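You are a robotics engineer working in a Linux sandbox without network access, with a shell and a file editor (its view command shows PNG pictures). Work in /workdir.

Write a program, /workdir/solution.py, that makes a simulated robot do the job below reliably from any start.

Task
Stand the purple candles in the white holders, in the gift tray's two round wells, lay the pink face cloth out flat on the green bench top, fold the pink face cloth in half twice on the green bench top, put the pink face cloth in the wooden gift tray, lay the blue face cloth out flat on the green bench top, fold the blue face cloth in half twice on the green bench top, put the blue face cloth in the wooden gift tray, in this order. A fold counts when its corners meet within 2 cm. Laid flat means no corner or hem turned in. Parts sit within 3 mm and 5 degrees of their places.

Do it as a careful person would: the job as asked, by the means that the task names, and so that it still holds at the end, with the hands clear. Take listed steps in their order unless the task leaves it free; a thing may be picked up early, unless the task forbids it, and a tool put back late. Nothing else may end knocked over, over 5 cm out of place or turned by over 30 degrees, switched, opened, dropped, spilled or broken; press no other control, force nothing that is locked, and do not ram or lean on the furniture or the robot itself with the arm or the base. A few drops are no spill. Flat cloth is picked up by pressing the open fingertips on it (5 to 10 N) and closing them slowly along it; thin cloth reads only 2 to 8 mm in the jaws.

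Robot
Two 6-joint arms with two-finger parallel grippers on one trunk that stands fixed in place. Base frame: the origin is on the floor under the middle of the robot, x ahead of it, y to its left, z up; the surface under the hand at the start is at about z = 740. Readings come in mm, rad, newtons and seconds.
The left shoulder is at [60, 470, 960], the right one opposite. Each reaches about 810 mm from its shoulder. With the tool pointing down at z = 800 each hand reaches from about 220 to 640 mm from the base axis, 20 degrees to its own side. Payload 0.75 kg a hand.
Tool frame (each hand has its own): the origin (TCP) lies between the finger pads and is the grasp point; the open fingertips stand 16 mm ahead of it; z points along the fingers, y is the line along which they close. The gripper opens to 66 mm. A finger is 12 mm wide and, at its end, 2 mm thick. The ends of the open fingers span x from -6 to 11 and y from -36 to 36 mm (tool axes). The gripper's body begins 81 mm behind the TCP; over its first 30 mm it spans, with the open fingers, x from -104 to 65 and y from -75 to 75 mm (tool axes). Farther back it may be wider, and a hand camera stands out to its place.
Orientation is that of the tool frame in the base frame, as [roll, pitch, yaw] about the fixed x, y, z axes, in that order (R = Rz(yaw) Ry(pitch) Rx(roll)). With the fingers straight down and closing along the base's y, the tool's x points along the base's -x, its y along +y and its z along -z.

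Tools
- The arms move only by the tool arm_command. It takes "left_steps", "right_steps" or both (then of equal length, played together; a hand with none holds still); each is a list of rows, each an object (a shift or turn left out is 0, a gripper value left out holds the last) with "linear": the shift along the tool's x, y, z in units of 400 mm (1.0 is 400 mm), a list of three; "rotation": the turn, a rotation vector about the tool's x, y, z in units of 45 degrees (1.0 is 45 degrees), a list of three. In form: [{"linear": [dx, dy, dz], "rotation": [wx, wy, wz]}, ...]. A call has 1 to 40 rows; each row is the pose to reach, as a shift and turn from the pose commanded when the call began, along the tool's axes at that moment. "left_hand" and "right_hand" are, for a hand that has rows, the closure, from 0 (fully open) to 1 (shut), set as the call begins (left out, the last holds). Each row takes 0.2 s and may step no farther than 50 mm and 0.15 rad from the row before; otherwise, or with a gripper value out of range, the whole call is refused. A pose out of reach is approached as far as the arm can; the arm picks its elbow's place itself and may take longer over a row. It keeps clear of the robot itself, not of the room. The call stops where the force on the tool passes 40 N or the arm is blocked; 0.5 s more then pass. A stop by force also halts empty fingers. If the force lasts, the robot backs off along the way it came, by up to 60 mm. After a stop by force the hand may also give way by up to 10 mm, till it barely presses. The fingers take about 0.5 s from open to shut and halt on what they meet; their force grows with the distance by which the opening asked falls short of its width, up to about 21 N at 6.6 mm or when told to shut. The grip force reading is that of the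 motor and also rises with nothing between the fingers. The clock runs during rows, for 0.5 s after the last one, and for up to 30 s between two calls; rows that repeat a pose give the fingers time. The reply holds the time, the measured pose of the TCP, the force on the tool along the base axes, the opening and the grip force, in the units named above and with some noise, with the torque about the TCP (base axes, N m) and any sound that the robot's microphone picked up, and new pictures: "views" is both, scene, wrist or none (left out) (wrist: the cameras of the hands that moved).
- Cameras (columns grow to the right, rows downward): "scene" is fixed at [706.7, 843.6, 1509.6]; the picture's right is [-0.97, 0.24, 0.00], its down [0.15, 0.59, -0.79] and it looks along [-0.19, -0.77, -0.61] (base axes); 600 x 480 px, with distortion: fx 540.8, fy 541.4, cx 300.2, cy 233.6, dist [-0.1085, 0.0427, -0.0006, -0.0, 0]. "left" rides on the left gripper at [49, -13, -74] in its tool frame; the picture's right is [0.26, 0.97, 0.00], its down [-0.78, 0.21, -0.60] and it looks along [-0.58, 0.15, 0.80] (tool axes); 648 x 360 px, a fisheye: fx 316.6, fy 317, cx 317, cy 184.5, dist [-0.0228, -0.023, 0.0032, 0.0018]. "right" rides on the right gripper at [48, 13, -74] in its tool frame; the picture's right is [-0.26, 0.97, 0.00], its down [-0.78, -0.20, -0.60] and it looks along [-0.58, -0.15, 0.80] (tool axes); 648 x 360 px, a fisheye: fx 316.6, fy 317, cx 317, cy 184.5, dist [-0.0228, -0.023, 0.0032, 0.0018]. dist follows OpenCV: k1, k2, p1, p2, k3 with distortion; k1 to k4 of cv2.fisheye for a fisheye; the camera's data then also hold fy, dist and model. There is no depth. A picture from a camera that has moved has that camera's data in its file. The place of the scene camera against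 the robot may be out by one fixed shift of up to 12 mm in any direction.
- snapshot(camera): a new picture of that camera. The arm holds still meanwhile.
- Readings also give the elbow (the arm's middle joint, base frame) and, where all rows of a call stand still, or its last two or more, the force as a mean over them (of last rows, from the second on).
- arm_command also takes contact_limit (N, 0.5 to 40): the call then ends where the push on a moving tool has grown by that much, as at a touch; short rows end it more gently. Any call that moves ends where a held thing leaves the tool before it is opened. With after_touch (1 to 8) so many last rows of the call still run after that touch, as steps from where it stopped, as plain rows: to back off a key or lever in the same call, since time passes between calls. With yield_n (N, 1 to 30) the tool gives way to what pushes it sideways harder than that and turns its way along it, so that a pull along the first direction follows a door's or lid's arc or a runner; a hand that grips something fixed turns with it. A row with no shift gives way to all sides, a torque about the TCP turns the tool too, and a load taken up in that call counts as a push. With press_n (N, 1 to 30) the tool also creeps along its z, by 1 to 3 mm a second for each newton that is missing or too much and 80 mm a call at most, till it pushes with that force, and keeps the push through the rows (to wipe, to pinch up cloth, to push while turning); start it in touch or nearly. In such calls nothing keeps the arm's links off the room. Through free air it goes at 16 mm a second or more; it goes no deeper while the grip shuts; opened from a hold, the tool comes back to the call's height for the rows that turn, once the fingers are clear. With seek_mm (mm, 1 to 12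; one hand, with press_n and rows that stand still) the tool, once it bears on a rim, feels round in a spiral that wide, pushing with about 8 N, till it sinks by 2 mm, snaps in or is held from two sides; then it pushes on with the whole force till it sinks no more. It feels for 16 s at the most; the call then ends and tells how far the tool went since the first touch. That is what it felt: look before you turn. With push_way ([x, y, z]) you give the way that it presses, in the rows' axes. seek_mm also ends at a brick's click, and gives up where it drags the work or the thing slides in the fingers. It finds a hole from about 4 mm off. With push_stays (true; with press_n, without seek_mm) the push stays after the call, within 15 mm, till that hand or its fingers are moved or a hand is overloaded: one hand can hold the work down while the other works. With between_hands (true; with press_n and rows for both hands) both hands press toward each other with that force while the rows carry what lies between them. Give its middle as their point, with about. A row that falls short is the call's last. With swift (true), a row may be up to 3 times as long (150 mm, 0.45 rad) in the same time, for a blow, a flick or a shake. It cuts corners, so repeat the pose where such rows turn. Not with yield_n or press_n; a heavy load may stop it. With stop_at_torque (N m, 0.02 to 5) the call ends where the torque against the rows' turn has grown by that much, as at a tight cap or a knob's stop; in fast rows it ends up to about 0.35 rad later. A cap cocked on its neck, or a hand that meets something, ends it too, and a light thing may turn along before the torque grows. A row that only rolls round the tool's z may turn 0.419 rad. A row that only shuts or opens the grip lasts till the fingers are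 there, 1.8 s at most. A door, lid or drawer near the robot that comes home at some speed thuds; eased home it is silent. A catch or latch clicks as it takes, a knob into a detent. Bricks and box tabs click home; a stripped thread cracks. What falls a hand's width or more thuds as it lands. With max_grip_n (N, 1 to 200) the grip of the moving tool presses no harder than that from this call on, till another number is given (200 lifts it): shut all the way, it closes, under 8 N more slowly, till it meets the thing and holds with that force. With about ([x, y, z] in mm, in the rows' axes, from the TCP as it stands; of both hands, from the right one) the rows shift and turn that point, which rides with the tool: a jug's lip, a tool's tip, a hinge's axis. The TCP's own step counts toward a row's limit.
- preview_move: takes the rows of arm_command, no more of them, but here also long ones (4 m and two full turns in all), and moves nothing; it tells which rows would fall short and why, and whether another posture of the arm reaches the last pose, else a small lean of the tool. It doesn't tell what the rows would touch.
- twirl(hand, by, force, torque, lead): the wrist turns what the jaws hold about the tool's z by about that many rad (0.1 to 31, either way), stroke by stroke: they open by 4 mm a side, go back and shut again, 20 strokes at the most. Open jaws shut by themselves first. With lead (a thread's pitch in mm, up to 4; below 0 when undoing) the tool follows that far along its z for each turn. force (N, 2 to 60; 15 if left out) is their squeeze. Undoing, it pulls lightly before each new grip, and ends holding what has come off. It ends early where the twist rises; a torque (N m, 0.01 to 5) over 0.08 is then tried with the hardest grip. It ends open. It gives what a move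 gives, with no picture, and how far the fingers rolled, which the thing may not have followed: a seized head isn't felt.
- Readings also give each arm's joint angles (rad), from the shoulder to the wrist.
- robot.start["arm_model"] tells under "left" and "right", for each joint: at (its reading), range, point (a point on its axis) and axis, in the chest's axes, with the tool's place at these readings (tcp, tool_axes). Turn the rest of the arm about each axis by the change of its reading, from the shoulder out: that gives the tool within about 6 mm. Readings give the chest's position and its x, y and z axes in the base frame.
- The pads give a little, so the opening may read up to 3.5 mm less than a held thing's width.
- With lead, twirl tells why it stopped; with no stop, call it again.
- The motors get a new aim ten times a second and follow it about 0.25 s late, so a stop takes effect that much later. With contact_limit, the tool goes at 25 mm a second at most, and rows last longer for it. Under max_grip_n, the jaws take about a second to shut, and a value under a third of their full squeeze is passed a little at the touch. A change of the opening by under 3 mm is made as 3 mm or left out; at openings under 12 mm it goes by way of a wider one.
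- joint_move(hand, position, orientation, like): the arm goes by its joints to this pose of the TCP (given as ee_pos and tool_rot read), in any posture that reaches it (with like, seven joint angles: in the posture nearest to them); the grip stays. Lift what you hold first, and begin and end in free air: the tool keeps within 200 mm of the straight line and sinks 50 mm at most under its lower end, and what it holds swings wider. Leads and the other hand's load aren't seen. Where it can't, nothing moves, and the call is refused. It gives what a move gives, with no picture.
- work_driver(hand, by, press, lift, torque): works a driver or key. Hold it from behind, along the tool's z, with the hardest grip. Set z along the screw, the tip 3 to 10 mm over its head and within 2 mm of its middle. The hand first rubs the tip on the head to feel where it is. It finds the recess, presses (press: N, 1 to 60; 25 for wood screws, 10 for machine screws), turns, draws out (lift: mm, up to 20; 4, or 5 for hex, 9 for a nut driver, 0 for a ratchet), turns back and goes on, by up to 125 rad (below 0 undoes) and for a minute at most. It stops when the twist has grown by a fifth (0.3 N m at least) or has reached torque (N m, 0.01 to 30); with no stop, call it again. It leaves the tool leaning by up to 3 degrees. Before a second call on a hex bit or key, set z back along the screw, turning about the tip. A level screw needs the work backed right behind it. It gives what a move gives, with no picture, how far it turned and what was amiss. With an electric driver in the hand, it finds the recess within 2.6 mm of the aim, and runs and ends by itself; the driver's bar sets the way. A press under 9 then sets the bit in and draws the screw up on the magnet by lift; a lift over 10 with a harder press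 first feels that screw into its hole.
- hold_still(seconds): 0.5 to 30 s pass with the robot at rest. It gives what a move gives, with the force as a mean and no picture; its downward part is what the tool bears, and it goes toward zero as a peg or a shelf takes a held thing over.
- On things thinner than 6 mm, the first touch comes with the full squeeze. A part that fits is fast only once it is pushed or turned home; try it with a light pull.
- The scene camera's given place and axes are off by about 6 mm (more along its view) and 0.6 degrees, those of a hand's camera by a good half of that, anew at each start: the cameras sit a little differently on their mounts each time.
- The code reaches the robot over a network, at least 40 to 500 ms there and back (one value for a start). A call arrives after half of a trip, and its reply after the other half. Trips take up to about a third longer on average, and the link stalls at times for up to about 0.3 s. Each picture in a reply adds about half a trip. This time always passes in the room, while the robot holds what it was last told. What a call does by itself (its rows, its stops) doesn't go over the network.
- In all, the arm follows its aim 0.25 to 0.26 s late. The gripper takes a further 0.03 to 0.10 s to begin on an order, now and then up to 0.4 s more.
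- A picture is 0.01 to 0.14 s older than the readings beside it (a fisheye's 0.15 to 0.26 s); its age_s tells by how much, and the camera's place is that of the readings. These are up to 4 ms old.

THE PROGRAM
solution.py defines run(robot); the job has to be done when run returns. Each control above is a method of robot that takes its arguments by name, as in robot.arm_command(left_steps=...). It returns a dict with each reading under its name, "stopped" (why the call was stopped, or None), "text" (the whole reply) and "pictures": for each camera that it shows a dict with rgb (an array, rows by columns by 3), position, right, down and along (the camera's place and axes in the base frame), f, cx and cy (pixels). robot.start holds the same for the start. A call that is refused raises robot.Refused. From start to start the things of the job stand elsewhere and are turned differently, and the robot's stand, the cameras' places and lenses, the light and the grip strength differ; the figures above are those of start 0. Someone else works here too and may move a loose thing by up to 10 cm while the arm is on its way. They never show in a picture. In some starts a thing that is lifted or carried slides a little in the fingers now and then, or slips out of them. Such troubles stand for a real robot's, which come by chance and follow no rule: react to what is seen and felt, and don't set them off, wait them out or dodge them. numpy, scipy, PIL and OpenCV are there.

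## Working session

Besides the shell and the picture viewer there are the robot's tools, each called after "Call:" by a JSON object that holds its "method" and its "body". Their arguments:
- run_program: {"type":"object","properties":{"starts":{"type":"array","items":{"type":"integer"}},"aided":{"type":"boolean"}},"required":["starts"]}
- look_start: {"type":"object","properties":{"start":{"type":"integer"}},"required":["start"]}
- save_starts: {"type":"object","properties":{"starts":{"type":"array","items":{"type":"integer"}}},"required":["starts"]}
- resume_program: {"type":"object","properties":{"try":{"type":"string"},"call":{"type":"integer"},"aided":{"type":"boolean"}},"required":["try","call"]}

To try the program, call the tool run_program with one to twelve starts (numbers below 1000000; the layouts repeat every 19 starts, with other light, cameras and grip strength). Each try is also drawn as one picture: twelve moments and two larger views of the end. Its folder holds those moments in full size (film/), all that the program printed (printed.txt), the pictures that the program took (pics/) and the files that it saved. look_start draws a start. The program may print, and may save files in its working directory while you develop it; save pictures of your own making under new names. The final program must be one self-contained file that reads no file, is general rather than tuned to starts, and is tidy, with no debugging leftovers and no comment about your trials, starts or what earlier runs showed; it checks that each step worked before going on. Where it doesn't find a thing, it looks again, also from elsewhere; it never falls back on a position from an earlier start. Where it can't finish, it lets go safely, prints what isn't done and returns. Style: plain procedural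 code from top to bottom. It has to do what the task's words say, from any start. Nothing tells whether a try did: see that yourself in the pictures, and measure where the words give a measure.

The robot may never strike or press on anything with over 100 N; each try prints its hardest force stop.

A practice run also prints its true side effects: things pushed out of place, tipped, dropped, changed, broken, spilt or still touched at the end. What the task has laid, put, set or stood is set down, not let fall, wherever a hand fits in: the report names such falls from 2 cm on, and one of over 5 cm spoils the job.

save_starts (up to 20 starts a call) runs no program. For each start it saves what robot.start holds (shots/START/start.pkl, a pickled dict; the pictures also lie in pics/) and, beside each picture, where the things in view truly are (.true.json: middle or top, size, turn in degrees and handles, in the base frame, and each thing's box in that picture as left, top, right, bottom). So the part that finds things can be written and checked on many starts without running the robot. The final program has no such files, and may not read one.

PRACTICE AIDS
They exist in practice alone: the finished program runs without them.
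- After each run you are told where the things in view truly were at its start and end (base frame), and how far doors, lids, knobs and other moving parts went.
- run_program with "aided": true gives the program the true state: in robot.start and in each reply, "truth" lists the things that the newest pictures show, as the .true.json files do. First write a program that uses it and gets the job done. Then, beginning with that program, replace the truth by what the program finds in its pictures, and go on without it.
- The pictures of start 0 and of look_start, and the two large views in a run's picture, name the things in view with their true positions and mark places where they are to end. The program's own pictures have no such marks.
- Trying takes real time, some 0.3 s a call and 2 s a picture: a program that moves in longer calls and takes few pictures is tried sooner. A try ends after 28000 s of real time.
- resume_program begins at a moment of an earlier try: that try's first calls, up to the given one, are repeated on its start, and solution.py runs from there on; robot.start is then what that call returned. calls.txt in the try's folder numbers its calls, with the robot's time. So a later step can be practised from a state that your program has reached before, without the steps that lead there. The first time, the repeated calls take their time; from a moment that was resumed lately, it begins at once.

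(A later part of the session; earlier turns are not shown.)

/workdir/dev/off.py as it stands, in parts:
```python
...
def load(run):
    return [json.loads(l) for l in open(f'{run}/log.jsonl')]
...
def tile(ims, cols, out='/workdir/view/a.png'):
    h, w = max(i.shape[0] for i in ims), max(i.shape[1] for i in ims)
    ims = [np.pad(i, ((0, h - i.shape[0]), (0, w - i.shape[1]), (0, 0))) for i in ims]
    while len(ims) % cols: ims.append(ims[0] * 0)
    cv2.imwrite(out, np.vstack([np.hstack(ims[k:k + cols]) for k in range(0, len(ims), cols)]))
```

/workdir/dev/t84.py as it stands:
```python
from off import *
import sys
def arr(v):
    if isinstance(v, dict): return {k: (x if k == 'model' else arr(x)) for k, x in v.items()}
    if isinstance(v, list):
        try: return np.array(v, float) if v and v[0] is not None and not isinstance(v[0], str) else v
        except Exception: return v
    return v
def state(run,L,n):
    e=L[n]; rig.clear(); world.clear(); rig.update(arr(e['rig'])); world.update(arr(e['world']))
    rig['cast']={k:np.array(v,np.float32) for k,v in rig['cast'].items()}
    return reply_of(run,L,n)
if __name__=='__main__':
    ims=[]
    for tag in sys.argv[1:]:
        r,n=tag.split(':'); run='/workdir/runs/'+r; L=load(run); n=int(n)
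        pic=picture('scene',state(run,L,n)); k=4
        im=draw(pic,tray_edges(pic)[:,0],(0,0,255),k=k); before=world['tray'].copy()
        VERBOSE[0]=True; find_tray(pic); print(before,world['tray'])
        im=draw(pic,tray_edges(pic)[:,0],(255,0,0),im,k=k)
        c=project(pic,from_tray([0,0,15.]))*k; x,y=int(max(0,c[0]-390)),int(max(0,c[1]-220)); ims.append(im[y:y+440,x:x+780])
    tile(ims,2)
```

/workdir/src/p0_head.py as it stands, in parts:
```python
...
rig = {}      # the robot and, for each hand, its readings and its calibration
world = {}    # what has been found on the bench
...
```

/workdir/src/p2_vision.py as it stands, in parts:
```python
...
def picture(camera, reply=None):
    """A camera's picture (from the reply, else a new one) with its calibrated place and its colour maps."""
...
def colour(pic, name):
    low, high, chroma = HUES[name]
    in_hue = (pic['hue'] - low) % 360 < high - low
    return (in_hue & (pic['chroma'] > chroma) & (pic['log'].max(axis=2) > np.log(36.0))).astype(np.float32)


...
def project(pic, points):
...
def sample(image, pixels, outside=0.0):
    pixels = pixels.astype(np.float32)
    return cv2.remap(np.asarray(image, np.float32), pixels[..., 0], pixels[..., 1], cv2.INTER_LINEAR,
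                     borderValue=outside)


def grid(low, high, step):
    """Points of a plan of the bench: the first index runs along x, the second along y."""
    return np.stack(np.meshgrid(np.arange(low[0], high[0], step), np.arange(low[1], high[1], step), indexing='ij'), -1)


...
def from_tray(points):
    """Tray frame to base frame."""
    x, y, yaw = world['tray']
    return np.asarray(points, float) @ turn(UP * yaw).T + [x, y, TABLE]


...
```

Call:
{"method": "run_program", "body": {"starts": [0,1,2,3,4,5,6,7,8,9], "aided": true}}

```text
start 0: the program ran to its end; ended at 266 s after 110 calls; force stops 0; side effects: none; picture: runs/042_start0/film.png
truly, at the start (base frame, mm): white votive holder middle [331.0, 32.0, 764.0], turned -83.0 degrees; purple votive candle middle [387.0, 139.0, 774.0], turned 161.0 degrees; white votive holder middle [456.0, -109.0, 764.0], turned 68.0 degrees; purple votive candle middle [367.0, -56.0, 774.0], turned 115.0 degrees; pink face cloth middle [356.0, 273.0, 757.0], its own corners [[355.0, 360.0, 743.0], [314.0, 243.0, 743.0], [354.0, 227.0, 757.0], [446.0, 385.0, 743.0]], 44% lying open; green bench top top [599.0, -5.0, 740.0], turned -90.0 degrees; wooden gift tray top [526.0, -290.0, 745.0], turned -90.0 degrees; blue face cloth middle [626.0, 234.0, 768.0], its own corners [[625.0, 303.0, 743.0], [617.0, 196.0, 744.0], [596.0, 134.0, 743.0], [679.0, 230.0, 754.0]], 20% lying open; wooden gift tray middle [494.0, -290.0, 757.0], turned -90.0 degrees; lantern knob middle [359.0, 490.0, 754.0], turned 90.0 degrees; cream pillar candle middle [359.0, 565.0, 778.0], turned -90.0 degrees; lantern roof middle [519.0, 555.0, 776.0], turned -90.0 degrees
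truly, at the end (base frame, mm): purple votive candle middle [387.0, 139.0, 774.0], turned 161.0 degrees; white votive holder middle [331.0, -333.0, 769.0], turned -3.0 degrees; purple votive candle middle [367.0, -56.0, 774.0], turned 115.0 degrees; pink face cloth middle [356.0, 273.0, 757.0], its own corners [[355.0, 360.0, 743.0], [314.0, 243.0, 743.0], [354.0, 227.0, 757.0], [446.0, 385.0, 743.0]], 44% lying open; green bench top top [599.0, -5.0, 740.0], turned -90.0 degrees; wooden gift tray top [528.0, -290.0, 745.0], turned -90.0 degrees; blue face cloth middle [626.0, 234.0, 768.0], its own corners [[625.0, 303.0, 743.0], [617.0, 196.0, 744.0], [596.0, 134.0, 743.0], [679.0, 230.0, 754.0]], 20% lying open; lantern knob middle [359.0, 490.0, 754.0], turned 90.0 degrees; cream pillar candle middle [359.0, 565.0, 778.0], turned -90.0 degrees; lantern roof middle [519.0, 555.0, 776.0], turned -90.0 degrees; brass candle cup middle [359.0, 645.0, 756.0], turned -90.0 degrees; lantern base middle [499.0, 775.0, 753.0], turned -90.0 degrees; wooden gift tray middle [496.0, -290.0, 757.0], turned -90.0 degrees
{('holder', 0): 'block', ('candle', 0): 'floor'}
gave up a holder could not be stood in its place
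real 394 s

start 1: the program ran to its end; ended at 249 s after 134 calls; force stops 0; side effects: spa votive on the floor; picture: runs/042_start1/film.png
truly, at the start (base frame, mm): white votive holder middle [304.0, 125.0, 764.0], turned 178.0 degrees; purple votive candle middle [358.0, -108.0, 774.0], turned 140.0 degrees; white votive holder middle [469.0, -126.0, 764.0], turned -1.0 degrees; purple votive candle middle [313.0, -25.0, 774.0], turned -24.0 degrees; pink face cloth middle [372.0, 292.0, 758.0], its own corners [[366.0, 367.0, 743.0], [330.0, 258.0, 743.0], [375.0, 246.0, 754.0], [463.0, 382.0, 743.0]], 40% lying open; green bench top top [599.0, -5.0, 740.0], turned -90.0 degrees; wooden gift tray top [526.0, -290.0, 745.0], turned -90.0 degrees; blue face cloth middle [604.0, 311.0, 766.0], its own corners [[610.0, 375.0, 743.0], [606.0, 272.0, 743.0], [566.0, 199.0, 747.0], [657.0, 304.0, 768.0]], 25% lying open; lantern knob middle [359.0, 490.0, 754.0], turned 90.0 degrees; cream pillar candle middle [359.0, 565.0, 778.0], turned -90.0 degrees; lantern roof middle [519.0, 555.0, 776.0], turned -90.0 degrees; wooden gift tray middle [494.0, -290.0, 757.0], turned -90.0 degrees
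truly, at the end (base frame, mm): white votive holder middle [328.0, -249.0, 769.0], turned 137.0 degrees; purple votive candle middle [329.0, -331.0, 785.0], turned 90.0 degrees; white votive holder middle [329.0, -332.0, 769.0], turned -41.0 degrees; pink face cloth middle [372.0, 292.0, 758.0], its own corners [[366.0, 367.0, 743.0], [330.0, 258.0, 743.0], [375.0, 246.0, 754.0], [463.0, 382.0, 743.0]], 40% lying open; green bench top top [599.0, -5.0, 740.0], turned -90.0 degrees; wooden gift tray top [526.0, -290.0, 745.0], turned -90.0 degrees; blue face cloth middle [604.0, 311.0, 766.0], its own corners [[610.0, 375.0, 743.0], [606.0, 272.0, 743.0], [566.0, 199.0, 747.0], [657.0, 304.0, 768.0]], 25% lying open; lantern knob middle [359.0, 490.0, 754.0], turned 90.0 degrees; wooden gift tray middle [494.0, -290.0, 757.0], turned -90.0 degrees; cream pillar candle middle [359.0, 565.0, 778.0], turned -90.0 degrees
{('holder', 0): 'in', ('candle', 1): 'rim'}
gave up a candle is nowhere to be seen
real 357 s

start 2: the program ran to its end; ended at 322 s after 157 calls; force stops 0; side effects: spa votive is still touched; picture: runs/042_start2/film.png
truly, at the start (base frame, mm): white votive holder middle [308.0, 42.0, 764.0], turned 18.0 degrees; purple votive candle middle [405.0, 85.0, 774.0], turned -106.0 degrees; white votive holder middle [488.0, 143.0, 764.0], turned 86.0 degrees; purple votive candle middle [314.0, 142.0, 774.0], turned -60.0 degrees; pink face cloth middle [415.0, 354.0, 757.0], its own corners [[428.0, 440.0, 743.0], [383.0, 326.0, 743.0], [424.0, 343.0, 773.0], [509.0, 442.0, 743.0]], 39% lying open; green bench top top [599.0, 95.0, 740.0], turned -90.0 degrees; wooden gift tray top [526.0, -190.0, 745.0], turned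 -90.0 degrees; blue face cloth middle [601.0, 400.0, 767.0], its own corners [[591.0, 471.0, 743.0], [598.0, 367.0, 743.0], [560.0, 294.0, 743.0], [654.0, 396.0, 772.0]], 20% lying open; wooden gift tray middle [494.0, -190.0, 757.0], turned -90.0 degrees
truly, at the end (base frame, mm): white votive holder middle [329.0, -232.0, 769.0], turned -109.0 degrees; purple votive candle middle [117.0, -289.0, 867.0], turned 175.0 degrees; white votive holder middle [330.0, -150.0, 769.0], turned -45.0 degrees; purple votive candle middle [330.0, -232.0, 785.0], turned -122.0 degrees; pink face cloth middle [415.0, 354.0, 757.0], its own corners [[428.0, 440.0, 743.0], [383.0, 326.0, 743.0], [424.0, 343.0, 773.0], [509.0, 442.0, 743.0]], 39% lying open; green bench top top [599.0, 95.0, 740.0], turned -90.0 degrees; wooden gift tray top [526.0, -190.0, 745.0], turned -90.0 degrees; blue face cloth middle [601.0, 400.0, 767.0], its own corners [[591.0, 471.0, 743.0], [598.0, 367.0, 743.0], [560.0, 294.0, 743.0], [654.0, 396.0, 772.0]], 20% lying open; wooden gift tray middle [494.0, -190.0, 757.0], turned -90.0 degrees
{('holder', 1): 'floor', ('candle', 0): 'floor'}
gave up a candle is nowhere to be seen
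real 460 s

start 3: the program ran to its end; ended at 275 s after 139 calls; force stops 0; side effects: none; picture: runs/042_start3/film.png
truly, at the start (base frame, mm): white votive holder middle [339.0, 60.0, 764.0], turned 62.0 degrees; purple votive candle middle [422.0, -150.0, 774.0], turned -112.0 degrees; white votive holder middle [489.0, 62.0, 764.0], turned 76.0 degrees; purple votive candle middle [436.0, 134.0, 774.0], turned 22.0 degrees; pink face cloth middle [345.0, 267.0, 757.0], its own corners [[334.0, 362.0, 743.0], [309.0, 246.0, 743.0], [345.0, 257.0, 759.0], [432.0, 378.0, 743.0]], 43% lying open; green bench top top [599.0, -5.0, 740.0], turned -90.0 degrees; wooden gift tray top [526.0, -290.0, 745.0], turned -90.0 degrees; blue face cloth middle [621.0, 227.0, 767.0], its own corners [[623.0, 297.0, 743.0], [612.0, 195.0, 745.0], [578.0, 123.0, 743.0], [673.0, 228.0, 748.0]], 20% lying open; wooden gift tray middle [494.0, -290.0, 757.0], turned -90.0 degrees
truly, at the end (base frame, mm): white votive holder middle [331.0, -331.0, 769.0], turned 13.0 degrees; purple votive candle middle [332.0, -331.0, 785.0], turned -165.0 degrees; white votive holder middle [329.0, -248.0, 769.0], turned 24.0 degrees; purple votive candle middle [330.0, -247.0, 785.0], turned -94.0 degrees; pink face cloth middle [345.0, 267.0, 757.0], its own corners [[334.0, 362.0, 743.0], [309.0, 246.0, 743.0], [345.0, 257.0, 759.0], [432.0, 378.0, 743.0]], 43% lying open; green bench top top [599.0, -5.0, 740.0], turned -90.0 degrees; wooden gift tray top [526.0, -290.0, 745.0], turned -90.0 degrees; blue face cloth middle [621.0, 227.0, 767.0], its own corners [[623.0, 297.0, 743.0], [612.0, 195.0, 745.0], [578.0, 123.0, 743.0], [673.0, 228.0, 748.0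]], 20% lying open; wooden gift tray middle [494.0, -290.0, 757.0], turned -90.0 degrees; lantern knob middle [359.0, 490.0, 754.0], turned 90.0 degrees; red t-shirt middle [505.0, -638.0, 771.0], its own corners (two of the hem, then the upper outer ends) [[435.0, -639.0, 741.0], [496.0, -639.0, 742.0], [534.0, -734.0, 741.0], [447.0, -558.0, 746.0]], the middle of its top edge [588.0, -636.0, 743.0], 19% lying open; cream pillar candle middle [359.0, 565.0, 778.0], turned -90.0 degrees
{('holder', 0): 'block', ('candle', 1): 'floor'}
candles done
real 372 s

start 4: the program ran to its end; ended at 337 s after 199 calls; force stops 0; side effects: none; picture: runs/042_start4/film.png
truly, at the start (base frame, mm): white votive holder middle [529.0, 68.0, 764.0], turned 55.0 degrees; purple votive candle middle [318.0, 16.0, 774.0], turned 157.0 degrees; white votive holder middle [398.0, 24.0, 764.0], turned 4.0 degrees; purple votive candle middle [416.0, 100.0, 774.0], turned -147.0 degrees; pink face cloth middle [383.0, 331.0, 757.0], its own corners [[393.0, 430.0, 743.0], [345.0, 317.0, 743.0], [405.0, 319.0, 754.0], [492.0, 414.0, 743.0]], 43% lying open; green bench top top [599.0, 95.0, 740.0], turned -90.0 degrees; wooden gift tray top [526.0, -190.0, 745.0], turned -90.0 degrees; blue face cloth middle [620.0, 393.0, 767.0], its own corners [[615.0, 468.0, 743.0], [615.0, 367.0, 744.0], [583.0, 284.0, 743.0], [678.0, 379.0, 767.0]], 20% lying open; wooden gift tray middle [494.0, -190.0, 757.0], turned -90.0 degrees; lantern knob middle [359.0, 590.0, 754.0], turned 90.0 degrees; cream pillar candle middle [359.0, 665.0, 778.0], turned -90.0 degrees; lantern roof middle [519.0, 655.0, 776.0], turned -90.0 degrees
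truly, at the end (base frame, mm): white votive holder middle [330.0, -148.0, 769.0], turned 22.0 degrees; purple votive candle middle [331.0, -233.0, 785.0], turned 82.0 degrees; white votive holder middle [330.0, -233.0, 769.0], turned -50.0 degrees; purple votive candle middle [331.0, -148.0, 785.0], turned 146.0 degrees; pink face cloth middle [383.0, 331.0, 757.0], its own corners [[393.0, 430.0, 743.0], [345.0, 317.0, 743.0], [405.0, 319.0, 754.0], [492.0, 414.0, 743.0]], 43% lying open; green bench top top [599.0, 95.0, 740.0], turned -90.0 degrees; wooden gift tray top [526.0, -190.0, 745.0], turned -90.0 degrees; blue face cloth middle [620.0, 393.0, 767.0], its own corners [[615.0, 468.0, 743.0], [615.0, 367.0, 744.0], [583.0, 284.0, 743.0], [678.0, 379.0, 767.0]], 20% lying open; wooden gift tray middle [494.0, -190.0, 757.0], turned -90.0 degrees; red t-shirt middle [505.0, -538.0, 771.0], its own corners (two of the hem, then the upper outer ends) [[434.0, -540.0, 741.0], [496.0, -539.0, 742.0], [534.0, -634.0, 741.0], [447.0, -458.0, 746.0]], the middle of its top edge [588.0, -536.0, 743.0], 19% lying open
{('holder', 1): 'floor', ('candle', 0): 'floor'}
candles done
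real 515 s

start 5: the program ran to its end; ended at 30 s after 12 calls; force stops 0; side effects: none; picture: runs/042_start5/film.png
truly, at the start (base frame, mm): white votive holder middle [306.0, 31.0, 764.0], turned 41.0 degrees; purple votive candle middle [371.0, 124.0, 774.0], turned -75.0 degrees; white votive holder middle [413.0, -148.0, 764.0], turned 163.0 degrees; purple votive candle middle [307.0, 127.0, 774.0], turned 167.0 degrees; pink face cloth middle [385.0, 288.0, 757.0], its own corners [[363.0, 370.0, 743.0], [357.0, 247.0, 742.0], [399.0, 262.0, 782.0], [455.0, 393.0, 743.0]], 43% lying open; green bench top top [599.0, -5.0, 740.0], turned -90.0 degrees; wooden gift tray top [526.0, -290.0, 745.0], turned -90.0 degrees; blue face cloth middle [623.0, 292.0, 767.0], its own corners [[606.0, 364.0, 745.0], [620.0, 266.0, 744.0], [599.0, 188.0, 743.0], [684.0, 288.0, 747.0]], 20% lying open; wooden gift tray middle [494.0, -290.0, 757.0], turned -90.0 degrees; lantern knob middle [359.0, 490.0, 754.0], turned 90.0 degrees; cream pillar candle middle [359.0, 565.0, 778.0], turned -90.0 degrees
truly, at the end (base frame, mm): white votive holder middle [306.0, 31.0, 764.0], turned 41.0 degrees; purple votive candle middle [371.0, 124.0, 774.0], turned -75.0 degrees; white votive holder middle [413.0, -148.0, 764.0], turned 163.0 degrees; purple votive candle middle [307.0, 127.0, 774.0], turned 167.0 degrees; pink face cloth middle [385.0, 288.0, 757.0], its own corners [[363.0, 370.0, 743.0], [357.0, 247.0, 742.0], [399.0, 262.0, 782.0], [455.0, 393.0, 743.0]], 43% lying open; green bench top top [599.0, -5.0, 740.0], turned -90.0 degrees; wooden gift tray top [526.0, -290.0, 745.0], turned -90.0 degrees; blue face cloth middle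 [623.0, 292.0, 767.0], its own corners [[606.0, 364.0, 745.0], [620.0, 266.0, 744.0], [599.0, 188.0, 743.0], [684.0, 288.0, 747.0]], 20% lying open; lantern knob middle [359.0, 490.0, 754.0], turned 90.0 degrees; wooden gift tray middle [494.0, -290.0, 757.0], turned -90.0 degrees; cream pillar candle middle [359.0, 565.0, 778.0], turned -90.0 degrees
{('holder', 1): 'in', ('candle', 1): 'rim'}
gave up the gift tray is not in view
real 35 s

start 6: the program ran to its end; ended at 238 s after 130 calls; force stops 0; side effects: none; picture: runs/042_start6/film.png
truly, at the start (base frame, mm): white votive holder middle [437.0, -86.0, 764.0], turned 133.0 degrees; purple votive candle middle [475.0, 43.0, 774.0], turned -122.0 degrees; white votive holder middle [300.0, -119.0, 764.0], turned -122.0 degrees; purple votive candle middle [409.0, -4.0, 774.0], turned -14.0 degrees; pink face cloth middle [402.0, 279.0, 756.0], its own corners [[417.0, 354.0, 743.0], [367.0, 256.0, 742.0], [465.0, 254.0, 749.0], [499.0, 381.0, 743.0]], 43% lying open; green bench top top [599.0, -5.0, 740.0], turned -90.0 degrees; wooden gift tray top [526.0, -290.0, 745.0], turned -90.0 degrees; blue face cloth middle [629.0, 264.0, 766.0], its own corners [[597.0, 332.0, 743.0], [643.0, 240.0, 744.0], [656.0, 153.0, 746.0], [682.0, 261.0, 794.0]], 21% lying open; wooden gift tray middle [494.0, -290.0, 757.0], turned -90.0 degrees
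truly, at the end (base frame, mm): white votive holder middle [330.0, -332.0, 769.0], turned 88.0 degrees; purple votive candle middle [328.0, -247.0, 785.0], turned 139.0 degrees; white votive holder middle [329.0, -247.0, 769.0], turned -168.0 degrees; purple votive candle middle [330.0, -332.0, 785.0], turned -67.0 degrees; pink face cloth middle [402.0, 279.0, 756.0], its own corners [[417.0, 354.0, 743.0], [367.0, 256.0, 742.0], [465.0, 254.0, 749.0], [499.0, 381.0, 743.0]], 43% lying open; green bench top top [599.0, -5.0, 740.0], turned -90.0 degrees; wooden gift tray top [526.0, -290.0, 745.0], turned -90.0 degrees; blue face cloth middle [629.0, 264.0, 766.0], its own corners [[597.0, 332.0, 743.0], [643.0, 240.0, 744.0], [656.0, 153.0, 746.0], [682.0, 261.0, 794.0]], 21% lying open; wooden gift tray middle [494.0, -290.0, 757.0], turned -90.0 degrees; lantern knob middle [359.0, 490.0, 754.0], turned 90.0 degrees; cream pillar candle middle [359.0, 565.0, 778.0], turned -90.0 degrees; red t-shirt middle [505.0, -638.0, 771.0], its own corners (two of the hem, then the upper outer ends) [[434.0, -640.0, 741.0], [496.0, -639.0, 742.0], [534.0, -734.0, 741.0], [447.0, -558.0, 746.0]], the middle of its top edge [588.0, -636.0, 743.0], 19% lying open
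{('holder', 1): 'floor', ('candle', 1): 'floor'}
candles done
real 337 s

start 7: the program ran to its end; ended at 229 s after 126 calls; force stops 0; side effects: none; picture: runs/042_start7/film.png
truly, at the start (base frame, mm): white votive holder middle [493.0, -34.0, 764.0], turned -106.0 degrees; purple votive candle middle [366.0, 35.0, 774.0], turned 170.0 degrees; white votive holder middle [429.0, -115.0, 764.0], turned 17.0 degrees; purple votive candle middle [355.0, -38.0, 774.0], turned -47.0 degrees; pink face cloth middle [356.0, 275.0, 758.0], its own corners [[360.0, 367.0, 743.0], [318.0, 262.0, 746.0], [381.0, 261.0, 773.0], [443.0, 375.0, 743.0]], 41% lying open; green bench top top [599.0, -5.0, 740.0], turned -90.0 degrees; wooden gift tray top [526.0, -290.0, 745.0], turned -90.0 degrees; blue face cloth middle [557.0, 210.0, 760.0], its own corners [[585.0, 278.0, 744.0], [563.0, 182.0, 744.0], [497.0, 119.0, 743.0], [487.0, 204.0, 760.0]], 29% lying open; wooden gift tray middle [494.0, -290.0, 757.0], turned -90.0 degrees; lantern knob middle [359.0, 490.0, 754.0], turned 90.0 degrees
truly, at the end (base frame, mm): white votive holder middle [328.0, -248.0, 769.0], turned -156.0 degrees; purple votive candle middle [327.0, -248.0, 785.0], turned 103.0 degrees; white votive holder middle [328.0, -331.0, 769.0], turned -8.0 degrees; purple votive candle middle [328.0, -331.0, 785.0], turned -145.0 degrees; pink face cloth middle [356.0, 275.0, 758.0], its own corners [[360.0, 367.0, 743.0], [318.0, 262.0, 746.0], [381.0, 261.0, 773.0], [443.0, 375.0, 743.0]], 41% lying open; green bench top top [599.0, -5.0, 740.0], turned -90.0 degrees; wooden gift tray top [525.0, -290.0, 745.0], turned -90.0 degrees; blue face cloth middle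 [557.0, 210.0, 760.0], its own corners [[585.0, 278.0, 744.0], [563.0, 182.0, 744.0], [497.0, 119.0, 743.0], [487.0, 204.0, 760.0]], 29% lying open; wooden gift tray middle [493.0, -290.0, 757.0], turned -90.0 degrees; lantern knob middle [359.0, 490.0, 754.0], turned 90.0 degrees; red t-shirt middle [505.0, -638.0, 771.0], its own corners (two of the hem, then the upper outer ends) [[434.0, -640.0, 741.0], [496.0, -639.0, 742.0], [534.0, -734.0, 741.0], [447.0, -558.0, 746.0]], the middle of its top edge [588.0, -636.0, 743.0], 19% lying open; cream pillar candle middle [359.0, 565.0, 778.0], turned -90.0 degrees
{('holder', 0): 'block', ('candle', 0): 'floor'}
candles done
real 315 s

start 8: the program ran to its end; ended at 314 s after 165 calls; force stops 0; side effects: none; picture: runs/042_start8/film.png
truly, at the start (base frame, mm): white votive holder middle [508.0, 120.0, 764.0], turned 3.0 degrees; purple votive candle middle [339.0, -38.0, 774.0], turned 49.0 degrees; white votive holder middle [412.0, 111.0, 764.0], turned 64.0 degrees; purple votive candle middle [297.0, 133.0, 774.0], turned -159.0 degrees; pink face cloth middle [376.0, 382.0, 756.0], its own corners [[361.0, 460.0, 743.0], [344.0, 351.0, 743.0], [393.0, 391.0, 750.0], [450.0, 504.0, 743.0]], 44% lying open; green bench top top [599.0, 95.0, 740.0], turned -90.0 degrees; wooden gift tray top [526.0, -190.0, 745.0], turned -90.0 degrees; blue face cloth middle [640.0, 322.0, 763.0], its own corners [[615.0, 389.0, 743.0], [658.0, 297.0, 742.0], [671.0, 209.0, 747.0], [691.0, 340.0, 778.0]], 25% lying open; wooden gift tray middle [494.0, -190.0, 757.0], turned -90.0 degrees; lantern knob middle [359.0, 590.0, 754.0], turned 90.0 degrees
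truly, at the end (base frame, mm): white votive holder middle [442.0, -26.0, 764.0], turned -68.0 degrees; purple votive candle middle [339.0, -38.0, 774.0], turned 49.0 degrees; white votive holder middle [311.0, 31.0, 764.0], turned 45.0 degrees; purple votive candle middle [297.0, 133.0, 774.0], turned -159.0 degrees; pink face cloth middle [376.0, 382.0, 756.0], its own corners [[361.0, 460.0, 743.0], [344.0, 351.0, 743.0], [393.0, 391.0, 750.0], [450.0, 504.0, 743.0]], 44% lying open; green bench top top [599.0, 95.0, 740.0], turned -90.0 degrees; wooden gift tray top [514.0, -190.0, 745.0], turned -91.0 degrees; blue face cloth middle [640.0, 322.0, 763.0], its own corners [[615.0, 389.0, 743.0], [658.0, 297.0, 742.0], [671.0, 209.0, 747.0], [691.0, 340.0, 778.0]], 25% lying open; wooden gift tray middle [482.0, -189.0, 757.0], turned -91.0 degrees
{('holder', 0): 'rim', ('candle', 1): 'in'}
gave up a holder could not be stood in its place
real 448 s

start 9: the program ran to its end; ended at 203 s after 109 calls; force stops 0; side effects: none; picture: runs/042_start9/film.png
truly, at the start (base frame, mm): white votive holder middle [455.0, 72.0, 764.0], turned -135.0 degrees; purple votive candle middle [401.0, 185.0, 774.0], turned 7.0 degrees; white votive holder middle [320.0, -53.0, 764.0], turned 85.0 degrees; purple votive candle middle [331.0, 159.0, 774.0], turned -97.0 degrees; pink face cloth middle [344.0, 350.0, 757.0], its own corners [[336.0, 443.0, 743.0], [309.0, 329.0, 743.0], [357.0, 350.0, 753.0], [433.0, 457.0, 743.0]], 41% lying open; green bench top top [599.0, 95.0, 740.0], turned -90.0 degrees; wooden gift tray top [526.0, -190.0, 745.0], turned -90.0 degrees; blue face cloth middle [536.0, 380.0, 767.0], its own corners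 [[522.0, 455.0, 743.0], [535.0, 355.0, 744.0], [508.0, 274.0, 743.0], [596.0, 365.0, 771.0]], 21% lying open; wooden gift tray middle [494.0, -190.0, 757.0], turned -90.0 degrees; lantern knob middle [359.0, 590.0, 754.0], turned 90.0 degrees; lantern roof middle [519.0, 655.0, 776.0], turned -90.0 degrees; cream pillar candle middle [359.0, 665.0, 778.0], turned -90.0 degrees
truly, at the end (base frame, mm): white votive holder middle [329.0, -148.0, 769.0], turned 158.0 degrees; purple votive candle middle [329.0, -148.0, 785.0], turned -75.0 degrees; white votive holder middle [329.0, -232.0, 769.0], turned 26.0 degrees; purple votive candle middle [329.0, -232.0, 785.0], turned -151.0 degrees; pink face cloth middle [344.0, 350.0, 757.0], its own corners [[336.0, 443.0, 743.0], [309.0, 329.0, 743.0], [357.0, 350.0, 753.0], [433.0, 457.0, 743.0]], 41% lying open; green bench top top [599.0, 95.0, 740.0], turned -90.0 degrees; wooden gift tray top [526.0, -190.0, 745.0], turned -90.0 degrees; blue face cloth middle [536.0, 380.0, 767.0], its own corners [[522.0, 455.0, 743.0], [535.0, 355.0, 744.0], [508.0, 274.0, 743.0], [596.0, 365.0, 771.0]], 21% lying open; wooden gift tray middle [494.0, -190.0, 757.0], turned -90.0 degrees; red t-shirt middle [505.0, -538.0, 771.0], its own corners (two of the hem, then the upper outer ends) [[434.0, -540.0, 741.0], [496.0, -539.0, 742.0], [534.0, -634.0, 741.0], [447.0, -458.0, 746.0]], the middle of its top edge [588.0, -536.0, 743.0], 19% lying open
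{('holder', 1): 'in', ('candle', 0): 'rim'}
candles done
real 264 s
```

```bash
cd /workdir/runs; cat 042_start5/dbg.txt | cut -c1-200; echo; grep -v quiet 042_start8/dbg.txt | cut -c1-190 | head -50
```

```text
[2 4s] bench 163 [ 0.1 -0.1 -0.3] [ 2.5 -2.3  1.3]
[3 6s] tray [31, 32] [ 389.2 -297.    -1.6]
[5 11s] tray [22, 34] [ 633.  -306.4   -1.6]
[7 18s] tray [7, 1] [ 893.1 -186.8    2.6]
[9 23s] tray [78, 87] [ 453.6 -306.3   -0.1]
[11 30s] tray [] None
[12 30s] tray [35, 31] [ 390.2 -293.4    1.6]

[2 4s] bench 165 [-0.3  0.7  0.4] [ 0.5  7.8 -9.9]
[3 6s] tray [190, 106] [ 484.2 -182.3    0. ]
[4 9s] look_at_tray left 115 [-4.1 -0.8  0.6] [  5.8 -14.6   4.9] [ 0.7  3.8 -0.3]
[6 16s] look_at_tray right 169 [ 1.7 -0.4  2.2] [ 7.9 -2.7  2.5] [-1.5 -1.8 -1.4]
[7 18s] calibrated [ 0.6  0.  -0.  -0.  -2.1  3.6  1. ] [ 9.7 -2.   0.2] [ 0.1  0.1  0.   0.2 -0.6  1.1  2.7] [ 3.9  0.1  0.2  9.2 -7.2  0. ] cost 23.7
[8 22s] tray [186, 189] [ 493.3 -189.5    0. ]
[8 22s] parts scene [('holder', array([410.1, 114.2])), ('holder', array([506.1, 122.2])), ('candle', array([336.1, -35.8])), ('candle', array([294.1, 136.2]))]
[8 22s] stand holder 0 left [506.1 122.2] -0.66 0.25
[10 28s] pick left holder expected [506.1 122.2] seen [505.1 120.2] [505.  119.9 789.2]
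[14 33s] held holder 47 1 [-4.   0.1 -8.3] [-14.7  -0.5] top [505.5 119.7 804.1] [ 0.5 -0.9]
[18 39s] STOPPED stopped in row 5 (left hand): the force on the tool changed by as much as was asked; the commanded pose now li
[21 45s] tray [182, 182] [ 493.3 -189.6    0. ]
[21 45s] parts scene [('holder', array([418.1, -37.8])), ('holder', array([410.1, 114.2])), ('candle', array([294.1, 136.2])), ('candle', array([336.1, -35.8]))]
[21 45s] stand holder 0 right [418.1 -37.8] 0.88 0.00
[23 51s] pick right holder expected [418.1 -37.8] seen [417.1 -37.8] [417.3 -37.6 788.9]
[27 56s] held holder 58 1 [  1.7   1.2 -10.1] [-0.2 -0.9] top [416.8 -38.5 802.3] [1.3 0.3]
[27 56s] SLIP holder 0 rim
[32 65s] seated holder 28 [-0.1  0.8 -0. ] [-2.6  2.4 -1.6]
[33 68s] tray [176, 178] [ 493.3 -189.6    0. ]
[33 68s] parts scene [('holder', array([410.1, 114.2])), ('holder', array([ 326.1, -245.8])), ('candle', array([336.1, -35.8])), ('candle', array([294.1, 136.2]))]
[33 68s] stand holder 0 right [ 326.1 -245.8] 1.50 0.00
[35 74s] pick right holder expected [ 326.1 -245.8] seen [ 315.1 -241.8] [ 315.1 -241.5  811.1]
[36 75s] pick right holder expected [ 315.1 -241.5] seen [ 314.1 -240.5] [ 313.3 -240.3  806.4]
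[41 83s] tray [171, 171] [ 493.3 -190.    -0. ]
[41 83s] parts scene [('holder', array([410.1, 114.2])), ('holder', array([ 322.1, -243.8])), ('candle', array([336.1, -35.8])), ('candle', array([294.1, 136.2]))]
[41 83s] stand holder 0 right [ 322.1 -243.8] 1.51 0.00
[43 88s] pick right holder expected [ 322.1 -243.8] seen [ 311.1 -240.8] [ 310.5 -240.2  807.5]
[44 89s] pick right holder expected [ 310.5 -240.2] seen [ 309.5 -240.2] [ 309.7 -239.   805.3]
[49 97s] tray [177, 172] [ 493.3 -190.5   -0. ]
[49 97s] parts scene [('holder', array([410.1, 114.2])), ('holder', array([ 318.1, -241.8])), ('candle', array([336.1, -35.8])), ('candle', array([294.1, 136.2]))]
[49 97s] stand holder 0 right [ 318.1 -241.8] 0.72 0.00
[51 102s] pick right holder expected [ 318.1 -241.8] seen [ 305.1 -234.8] [ 306.6 -235.   799.4]
[52 104s] pick right holder expected [ 306.6 -235. ] seen [ 303.6 -235. ] [ 305.4 -234.6  803.6]
[56 109s] held holder 24 1 [ 3.7 -0.  -9.9] [-0.1  0. ] top [ 304.1 -233.1  827.4] [-0.7 -0.4]
[59 114s] held holder 21 1 [ 3.7 -0.  -9.9] [-0.1  0. ] top [ 328.3 -229.9  827.3] [-1.2  1. ]
[59 114s] mouth [5, 6, 3, 2, 4, 6, 7, 7, 6] [1.3 0.5 0. ] foot [-1.6 -0.1 17.3]
[60 116s] held holder 18 1 [ 3.7 -0.  -9.9] [-0.1  0. ] top [ 327.8 -230.9  821.6] [-0.7  0.4]
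[60 116s] mouth [7, 6, 3, 5, 4, 7, 5, 5, 6] [0.9 0.2 0. ] foot [-1.  -0.5  8.7]
[64 123s] STOPPED stopped in row 2 (right hand): the force on the tool changed by as much as was asked; the commanded pose now l
[67 129s] tray [181, 182] [ 493.3 -189.    -0. ]
[67 129s] parts scene [('holder', array([440.1, -23.8])), ('holder', array([410.1, 114.2])), ('candle', array([294.1, 136.2])), ('candle', array([336.1, -35.8]))]
[67 129s] stand holder 0 left [410.1 114.2] -0.79 0.25
[69 135s] pick left holder expected [410.1 114.2] seen [409.1 111.2] [409.4 111.1 789.4]
[73 140s] held holder 49 1 [-4.4  0.8 -7. ] [-14.6   0.5] top [411.2 112.7 809.2] [ 1.  -0.7]
[77 146s] STOPPED stopped in row 3 (left hand): the force on the tool changed by as much as was asked; the commanded pose now li
[80 151s] tray [189, 188] [ 493.3 -189.    -0. ]
[80 151s] parts scene [('holder', array([310.1,  38.2])), ('holder', array([440.1, -23.8])), ('candle', array([294.1, 136.2])), ('candle', array([336.1, -33.8]))]
[80 151s] stand holder 0 right [310.1  38.2] 1.11 0.00
[82 157s] pick right holder expected [310.1  38.2] seen [311.1  38.2] [310.9  37.9 789.2]
[87 163s] held holder 60 1 [ 6.9  1.1 -6. ] [-0.3 -0.7] top [311.   36.8 803.7] [0.7 0.4]
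```

```bash
cd /workdir/runs; grep -v "quiet sight" 042_start0/dbg.txt | cut -c1-170 | sed -n 8,42p; echo; grep -v "quiet sight" 042_start2/dbg.txt | cut -c1-170 | tail -32
```

```text
[8 23s] quiet holder [335.6  34.5] 0.8199668
[8 23s] quiet candle [371.6 -53.5] 0.85565877
[8 23s] quiet candle [391.6 144.5] 0.84571743
[8 23s] parts scene [('holder', array([ 459.6, -109.5])), ('holder', array([335.6,  34.5])), ('candle', array([371.6, -53.5])), ('candle', array([391.6, 144.5]))]
[8 23s] stand holder 0 right [ 459.6 -109.5] 0.73 0.00
[10 29s] quiet holder [ 458.6 -110.5] 0.9652521
[10 29s] pick right holder expected [ 459.6 -109.5] seen [ 458.6 -110.5] [ 459.1 -110.1  787.8]
[14 34s] held holder 52 1 [ 3.7  0.7 -9.4] [-0.2 -0.5] top [ 458.8 -111.1  806.1] [1.3 0.1]
[14 34s] SLIP holder 0 block
[19 42s] seated holder 9 [-0.3 -1.2  0. ] [-0.5 -0.3  1.9]
[20 45s] tray [148, 144] [ 496.3 -291.6   -0. ]
[20 45s] quiet holder [335.6  34.5] 0.8209523
[20 45s] quiet candle [371.6 -53.5] 0.855363
[20 45s] quiet candle [393.6 142.5] 0.84798235
[20 45s] parts scene [('holder', array([335.6,  34.5])), ('candle', array([371.6, -53.5])), ('candle', array([393.6, 142.5]))]
[20 45s] stand holder 0 right [335.6  34.5] 2.67 0.00
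[22 52s] quiet holder [331.6  33.5] 0.94915867
[22 52s] pick right holder expected [335.6  34.5] seen [331.6  33.5] [331.4  33.5 787.8]
[26 57s] held holder 40 1 [ 2.  -0.9 -9.7] [-0.   0.1] top [332.6  35.2 809.1] [-0.  -0.1]
[29 66s] held holder 18 1 [ 2.  -0.9 -9.7] [-0.   0.1] top [ 334.9 -330.3  834.9] [-0.9 -0.2]
[29 66s] mouth [38, 38, 37, 43, 5, 41, 39, 17, 34] [-0.  0.  0.] foot [ 6.6  4.1 21.4]
[31 70s] seated holder 6 [ 0.2  0.1 -0. ] [ 0.9  1.8 -0.3]
[32 74s] tray [152, 151] [ 496.3 -291.3    0. ]
[32 74s] quiet holder [ 335.6 -305.5] 0.41070312
[32 74s] quiet candle [393.6 144.5] 0.8542898
[32 74s] quiet candle [369.6 -53.5] 0.8494594
[32 74s] parts scene [('holder', array([ 335.6, -305.5])), ('candle', array([393.6, 144.5])), ('candle', array([369.6, -53.5]))]
[32 74s] stand holder 0 right [ 335.6 -305.5] 0.74 0.00
[34 79s] quiet holder [ 336.6 -304.5] 0.9198154
[34 79s] pick right holder expected [ 335.6 -305.5] seen [ 336.6 -304.5] [ 336.5 -304.9  812.2]
[38 84s] held holder 44 1 [ 2.7  0.8 -8.3] [-1.  -0.1] top [ 338.1 -303.5  834.1] [0.6 0.1]
[41 88s] held holder 48 1 [ 3.6 -0.1 -8.5] [-1.4 -0.6] top [ 329.1 -335.4  825.7] [ 0.7 -0.2]
[41 88s] mouth [27, 24, 24, 2, 5, 6, 21, 21, 24] [ 0.2 -0.2  0. ] foot [-2.3 -1.5 14.8]
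[42 90s] held holder 48 1 [ 3.9 -0.  -8.6] [-0.7 -0.5] top [ 331.  -332.3  822.2] [-0.7  0.2]
[42 90s] mouth [27, 27, 23, 14, 6, 14, 24, 24, 22] [-0.1 -0.1 -0. ] foot [-0.3  1.3 10.1]

[122 245s] pick right candle expected [316.   20.1] seen [315.   18.1] [315.7  19.9 796.6]
[126 251s] held candle 44 1 [ 3.6  0.9 -9.8] [-1.3 -0.3] top [315.   19.5 817.2] [1.4 1.3]
[127 253s] STOPPED stopped in row 3 (right hand): the held thing left the tool; the commanded pose is now the measured one
[128 256s] seated candle 0.00
[129 260s] tray [121, 124] [ 496.9 -191.3   -0. ]
[129 260s] quiet candle [320.   16.1] 0.84797776
[129 260s] parts scene [('candle', array([320. ,  16.1]))]
[129 260s] stand candle 0 right [320.   16.1] 1.08 0.00
[131 266s] quiet candle [318.   13.1] 0.9636099
[131 266s] pick right candle expected [320.   16.1] seen [318.   13.1] [318.7  15.2 796.6]
[135 271s] held candle 47 1 [ 3.8  0.9 -7.2] [-1.7  0.4] top [316.   15.8 816.6] [1.1 1.8]
[138 277s] held candle 52 1 [ 5.2  0.4 -6.9] [-1.4  0.3] top [ 329.9 -234.   870.8] [-0.2  0.1]
[138 277s] mouth [23, 15, 30, 12, 11, 14, 17, 9, 8] [-0.6  0.9  0. ] foot [-1.7 -1.5 15.5]
[139 279s] held candle 48 1 [ 5.1  0.1 -6.8] [-1.5  0.4] top [ 332.1 -230.   865.8] [ 0.  -0.1]
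[139 279s] mouth [34, 29, 14, 20, 18, 12, 30, 11, 14] [ 1.3 -0.8  0. ] foot [ 0.5  0.5 11.3]
[140 281s] foot [-0.2 -1.7  2.7]
[141 282s] foot [1.  0.6 3.8]
[142 283s] foot [-1.4  0.7  2.9]
[143 284s] foot [2.5 0.3 5.9]
[144 286s] held candle 47 1 [ 4.9  0.2 -6.6] [-1.5  0.3] top [ 330.3 -232.8  843.3] [0.4 0.1]
[144 286s] in [ -2.3  -1.1 -11.7]
[145 288s] down [ -0.1   0.3 -35. ]
[147 291s] seated candle 0.84
[148 294s] tray [122, 121] [ 496.9 -191.2   -0. ]
[148 294s] parts scene []
[150 300s] quiet holder [398.  496.1] 0.5153991
[150 300s] parts left [('holder', array([398. , 496.1]))]
[152 308s] parts left [('holder', array([398. , 496.1]))]
[154 313s] parts right [('holder', array([398. , 496.1]))]
[156 321s] parts right [('holder', array([398. , 496.1]))]
[157 321s] tray [123, 120] [ 496.9 -191.2   -0. ]
[157 321s] parts scene []
```

```bash
cd /workdir/dev; ls -d ../runs/*_start5; cat > t108.py <<'EOF'
from t84 import *
r='/workdir/runs/042_start5'; L=load(r); pic=picture('scene',state(r,L,3)); print(rig['cast'])
a=pic['rgb'][:,:,::-1].copy(); m=np.dstack([colour(pic,'blue'),colour(pic,'green'),colour(pic,'wood')])*255
world['tray']=np.array([494,-290,0.]); P=from_tray(np.c_[grid((-190,-80),(190,80),10.).reshape(-1,2),np.full(38*16,10.)]); px=project(pic,P)[None]
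for k in ('hue','chroma'): print(k,np.percentile(sample(pic[k],px),[2,10,25,50,75,90,98]))
print(np.percentile(sample(pic['rgb'],px)[0],[10,50,90],axis=0))
tile([a,m.astype(np.uint8)],2)
EOF
python3 t108.py
```

```text
../runs/011_start5
../runs/029_start5
../runs/042_start5
{'scene': array([-0.01,  0.  ,  0.03], dtype=float32), 'left': array([0.03, 0.  , 0.01], dtype=float32), 'right': array([0.01, 0.  , 0.02], dtype=float32)}
hue [-95.83 -91.68 -87.64 -83.46 -76.41 -68.65 -63.2 ]
chroma [0.1  0.12 0.15 0.2  0.27 0.37 0.56]
[[139.47 117.2   79.53]
 [209.75 207.14 173.45]
 [215.33 218.12 199.67]]
```

View /workdir/view/a.png

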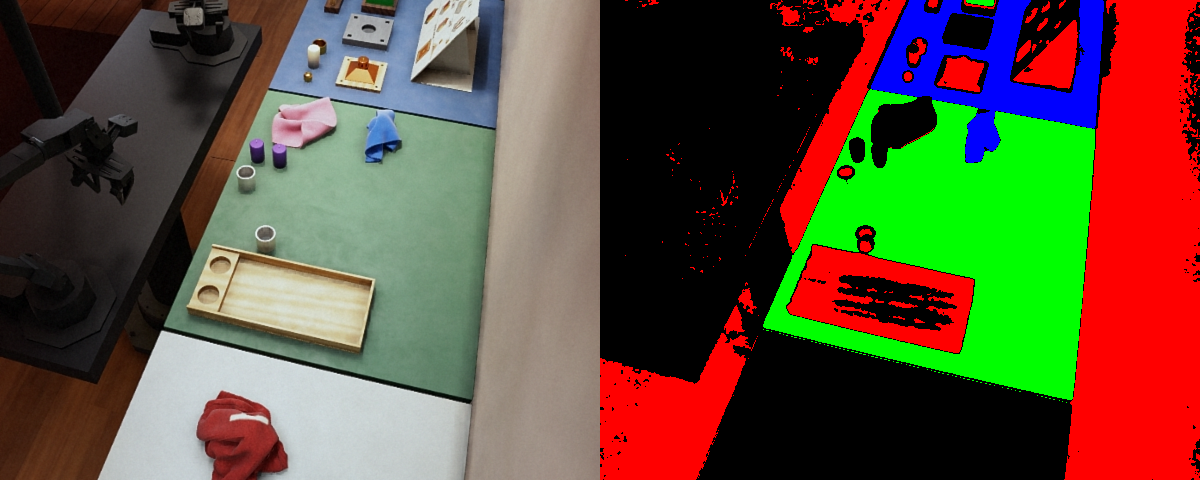

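```bash
cd /workdir/runs; grep -v "quiet sight" 042_start2/dbg.txt | cut -c1-170 | sed -n '/SLIP candle/,/^\[122/p' | grep -v -E "quiet|tray"; echo; grep -E "quiet sight" 042_start8/dbg.txt | cut -c1-100 | sed -n 1,12p; cd ../dev; python3 - <<'EOF'
import json
L=[json.loads(l) for l in open('/workdir/runs/042_start2/log.jsonl')]
for n in range(108,131):
    e=L[n]; print(n,round(e['clock']),e.get('right_ee_pos'),e.get('right_width'),e['kw'],list(e['pics']),[t['middle'] for t in e.get('truth') or [] if 'purple' in t['name']] if e['pics'] else '')
EOF
```

```text
[93 184s] SLIP candle 0 floor
[98 195s] seated candle 0.00
[99 199s] parts scene [('candle', array([320. , 148.1])), ('candle', array([ 410. , -225.9]))]
[99 199s] stand candle 0 right [ 410.  -225.9] 1.41 0.00
[101 205s] pick right candle expected [ 410.  -225.9] seen [ 411.  -222.9] [ 411.1 -221.3  801.8]
[105 211s] STOPPED stopped in row 2 (right hand): the held thing left the tool; the commanded pose is now the measured one
[106 214s] parts scene [('candle', array([320. , 148.1]))]
[106 214s] stand candle 0 left [320.  148.1] -0.89 0.25
[108 220s] pick left candle expected [320.  148.1] seen [318.  144.1] [318.7 141.4 797.3]
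[113 227s] held candle 39 1 [-4.1  0.7 -7.6] [-14.1  -0.3] top [318.7 142.6 821.4] [-0.3 -0.2]
[117 233s] STOPPED stopped in row 5 (left hand): the force on the tool changed by as much as was asked; the commanded pose now li
[120 239s] parts scene [('candle', array([316. ,  20.1]))]
[120 239s] stand candle 0 right [316.   20.1] 1.09 0.00

[7 18s] quiet sight 114 [-0.1 -0.2  0.2] [ 0.6 -0.2 -0.3]
[32 65s] quiet sight 116 [ 0.3 -0.1 -0.1] [ 0.  -0.4 -0.8]
[59 114s] quiet sight 28 [-0.   0.  -0.6] [0.3 1.8 0.4]
[60 116s] quiet sight 27 [ 0.2 -0.2 -0.7] [ 4.9  2.6 -0.4]
[90 169s] quiet sight 35 [ 0.1 -0.3 -0. ] [-1.4 -0.8 -0.7]
[91 171s] quiet sight 27 [ 0.2 -0.1 -0.1] [-2.6 -0.4 -0.6]
[107 202s] quiet sight 28 [ 0.1 -0.  -0.2] [ 1.1 -0.5 -0.7]
[108 204s] quiet sight 26 [ 0.  -0.  -0.2] [ 3.  -0.2  0.1]
[141 268s] quiet sight 29 [ 0.1  0.1 -0.4] [ 1.8 -0.5 -0.3]
[142 270s] quiet sight 25 [-0.  -0.2 -0. ] [-0.1 -0.4 -0.3]
[158 301s] quiet sight 32 [ 0.1 -0.1 -0.1] [-1.7 -0.4 -0. ]
[159 303s] quiet sight 25 [ 0.2 -0.1 -0.1] [ 9.2 -0.7 -0.1]Traceback (most recent call last):
  File "<stdin>", line 4, in <module>
KeyError: 'middle'
```

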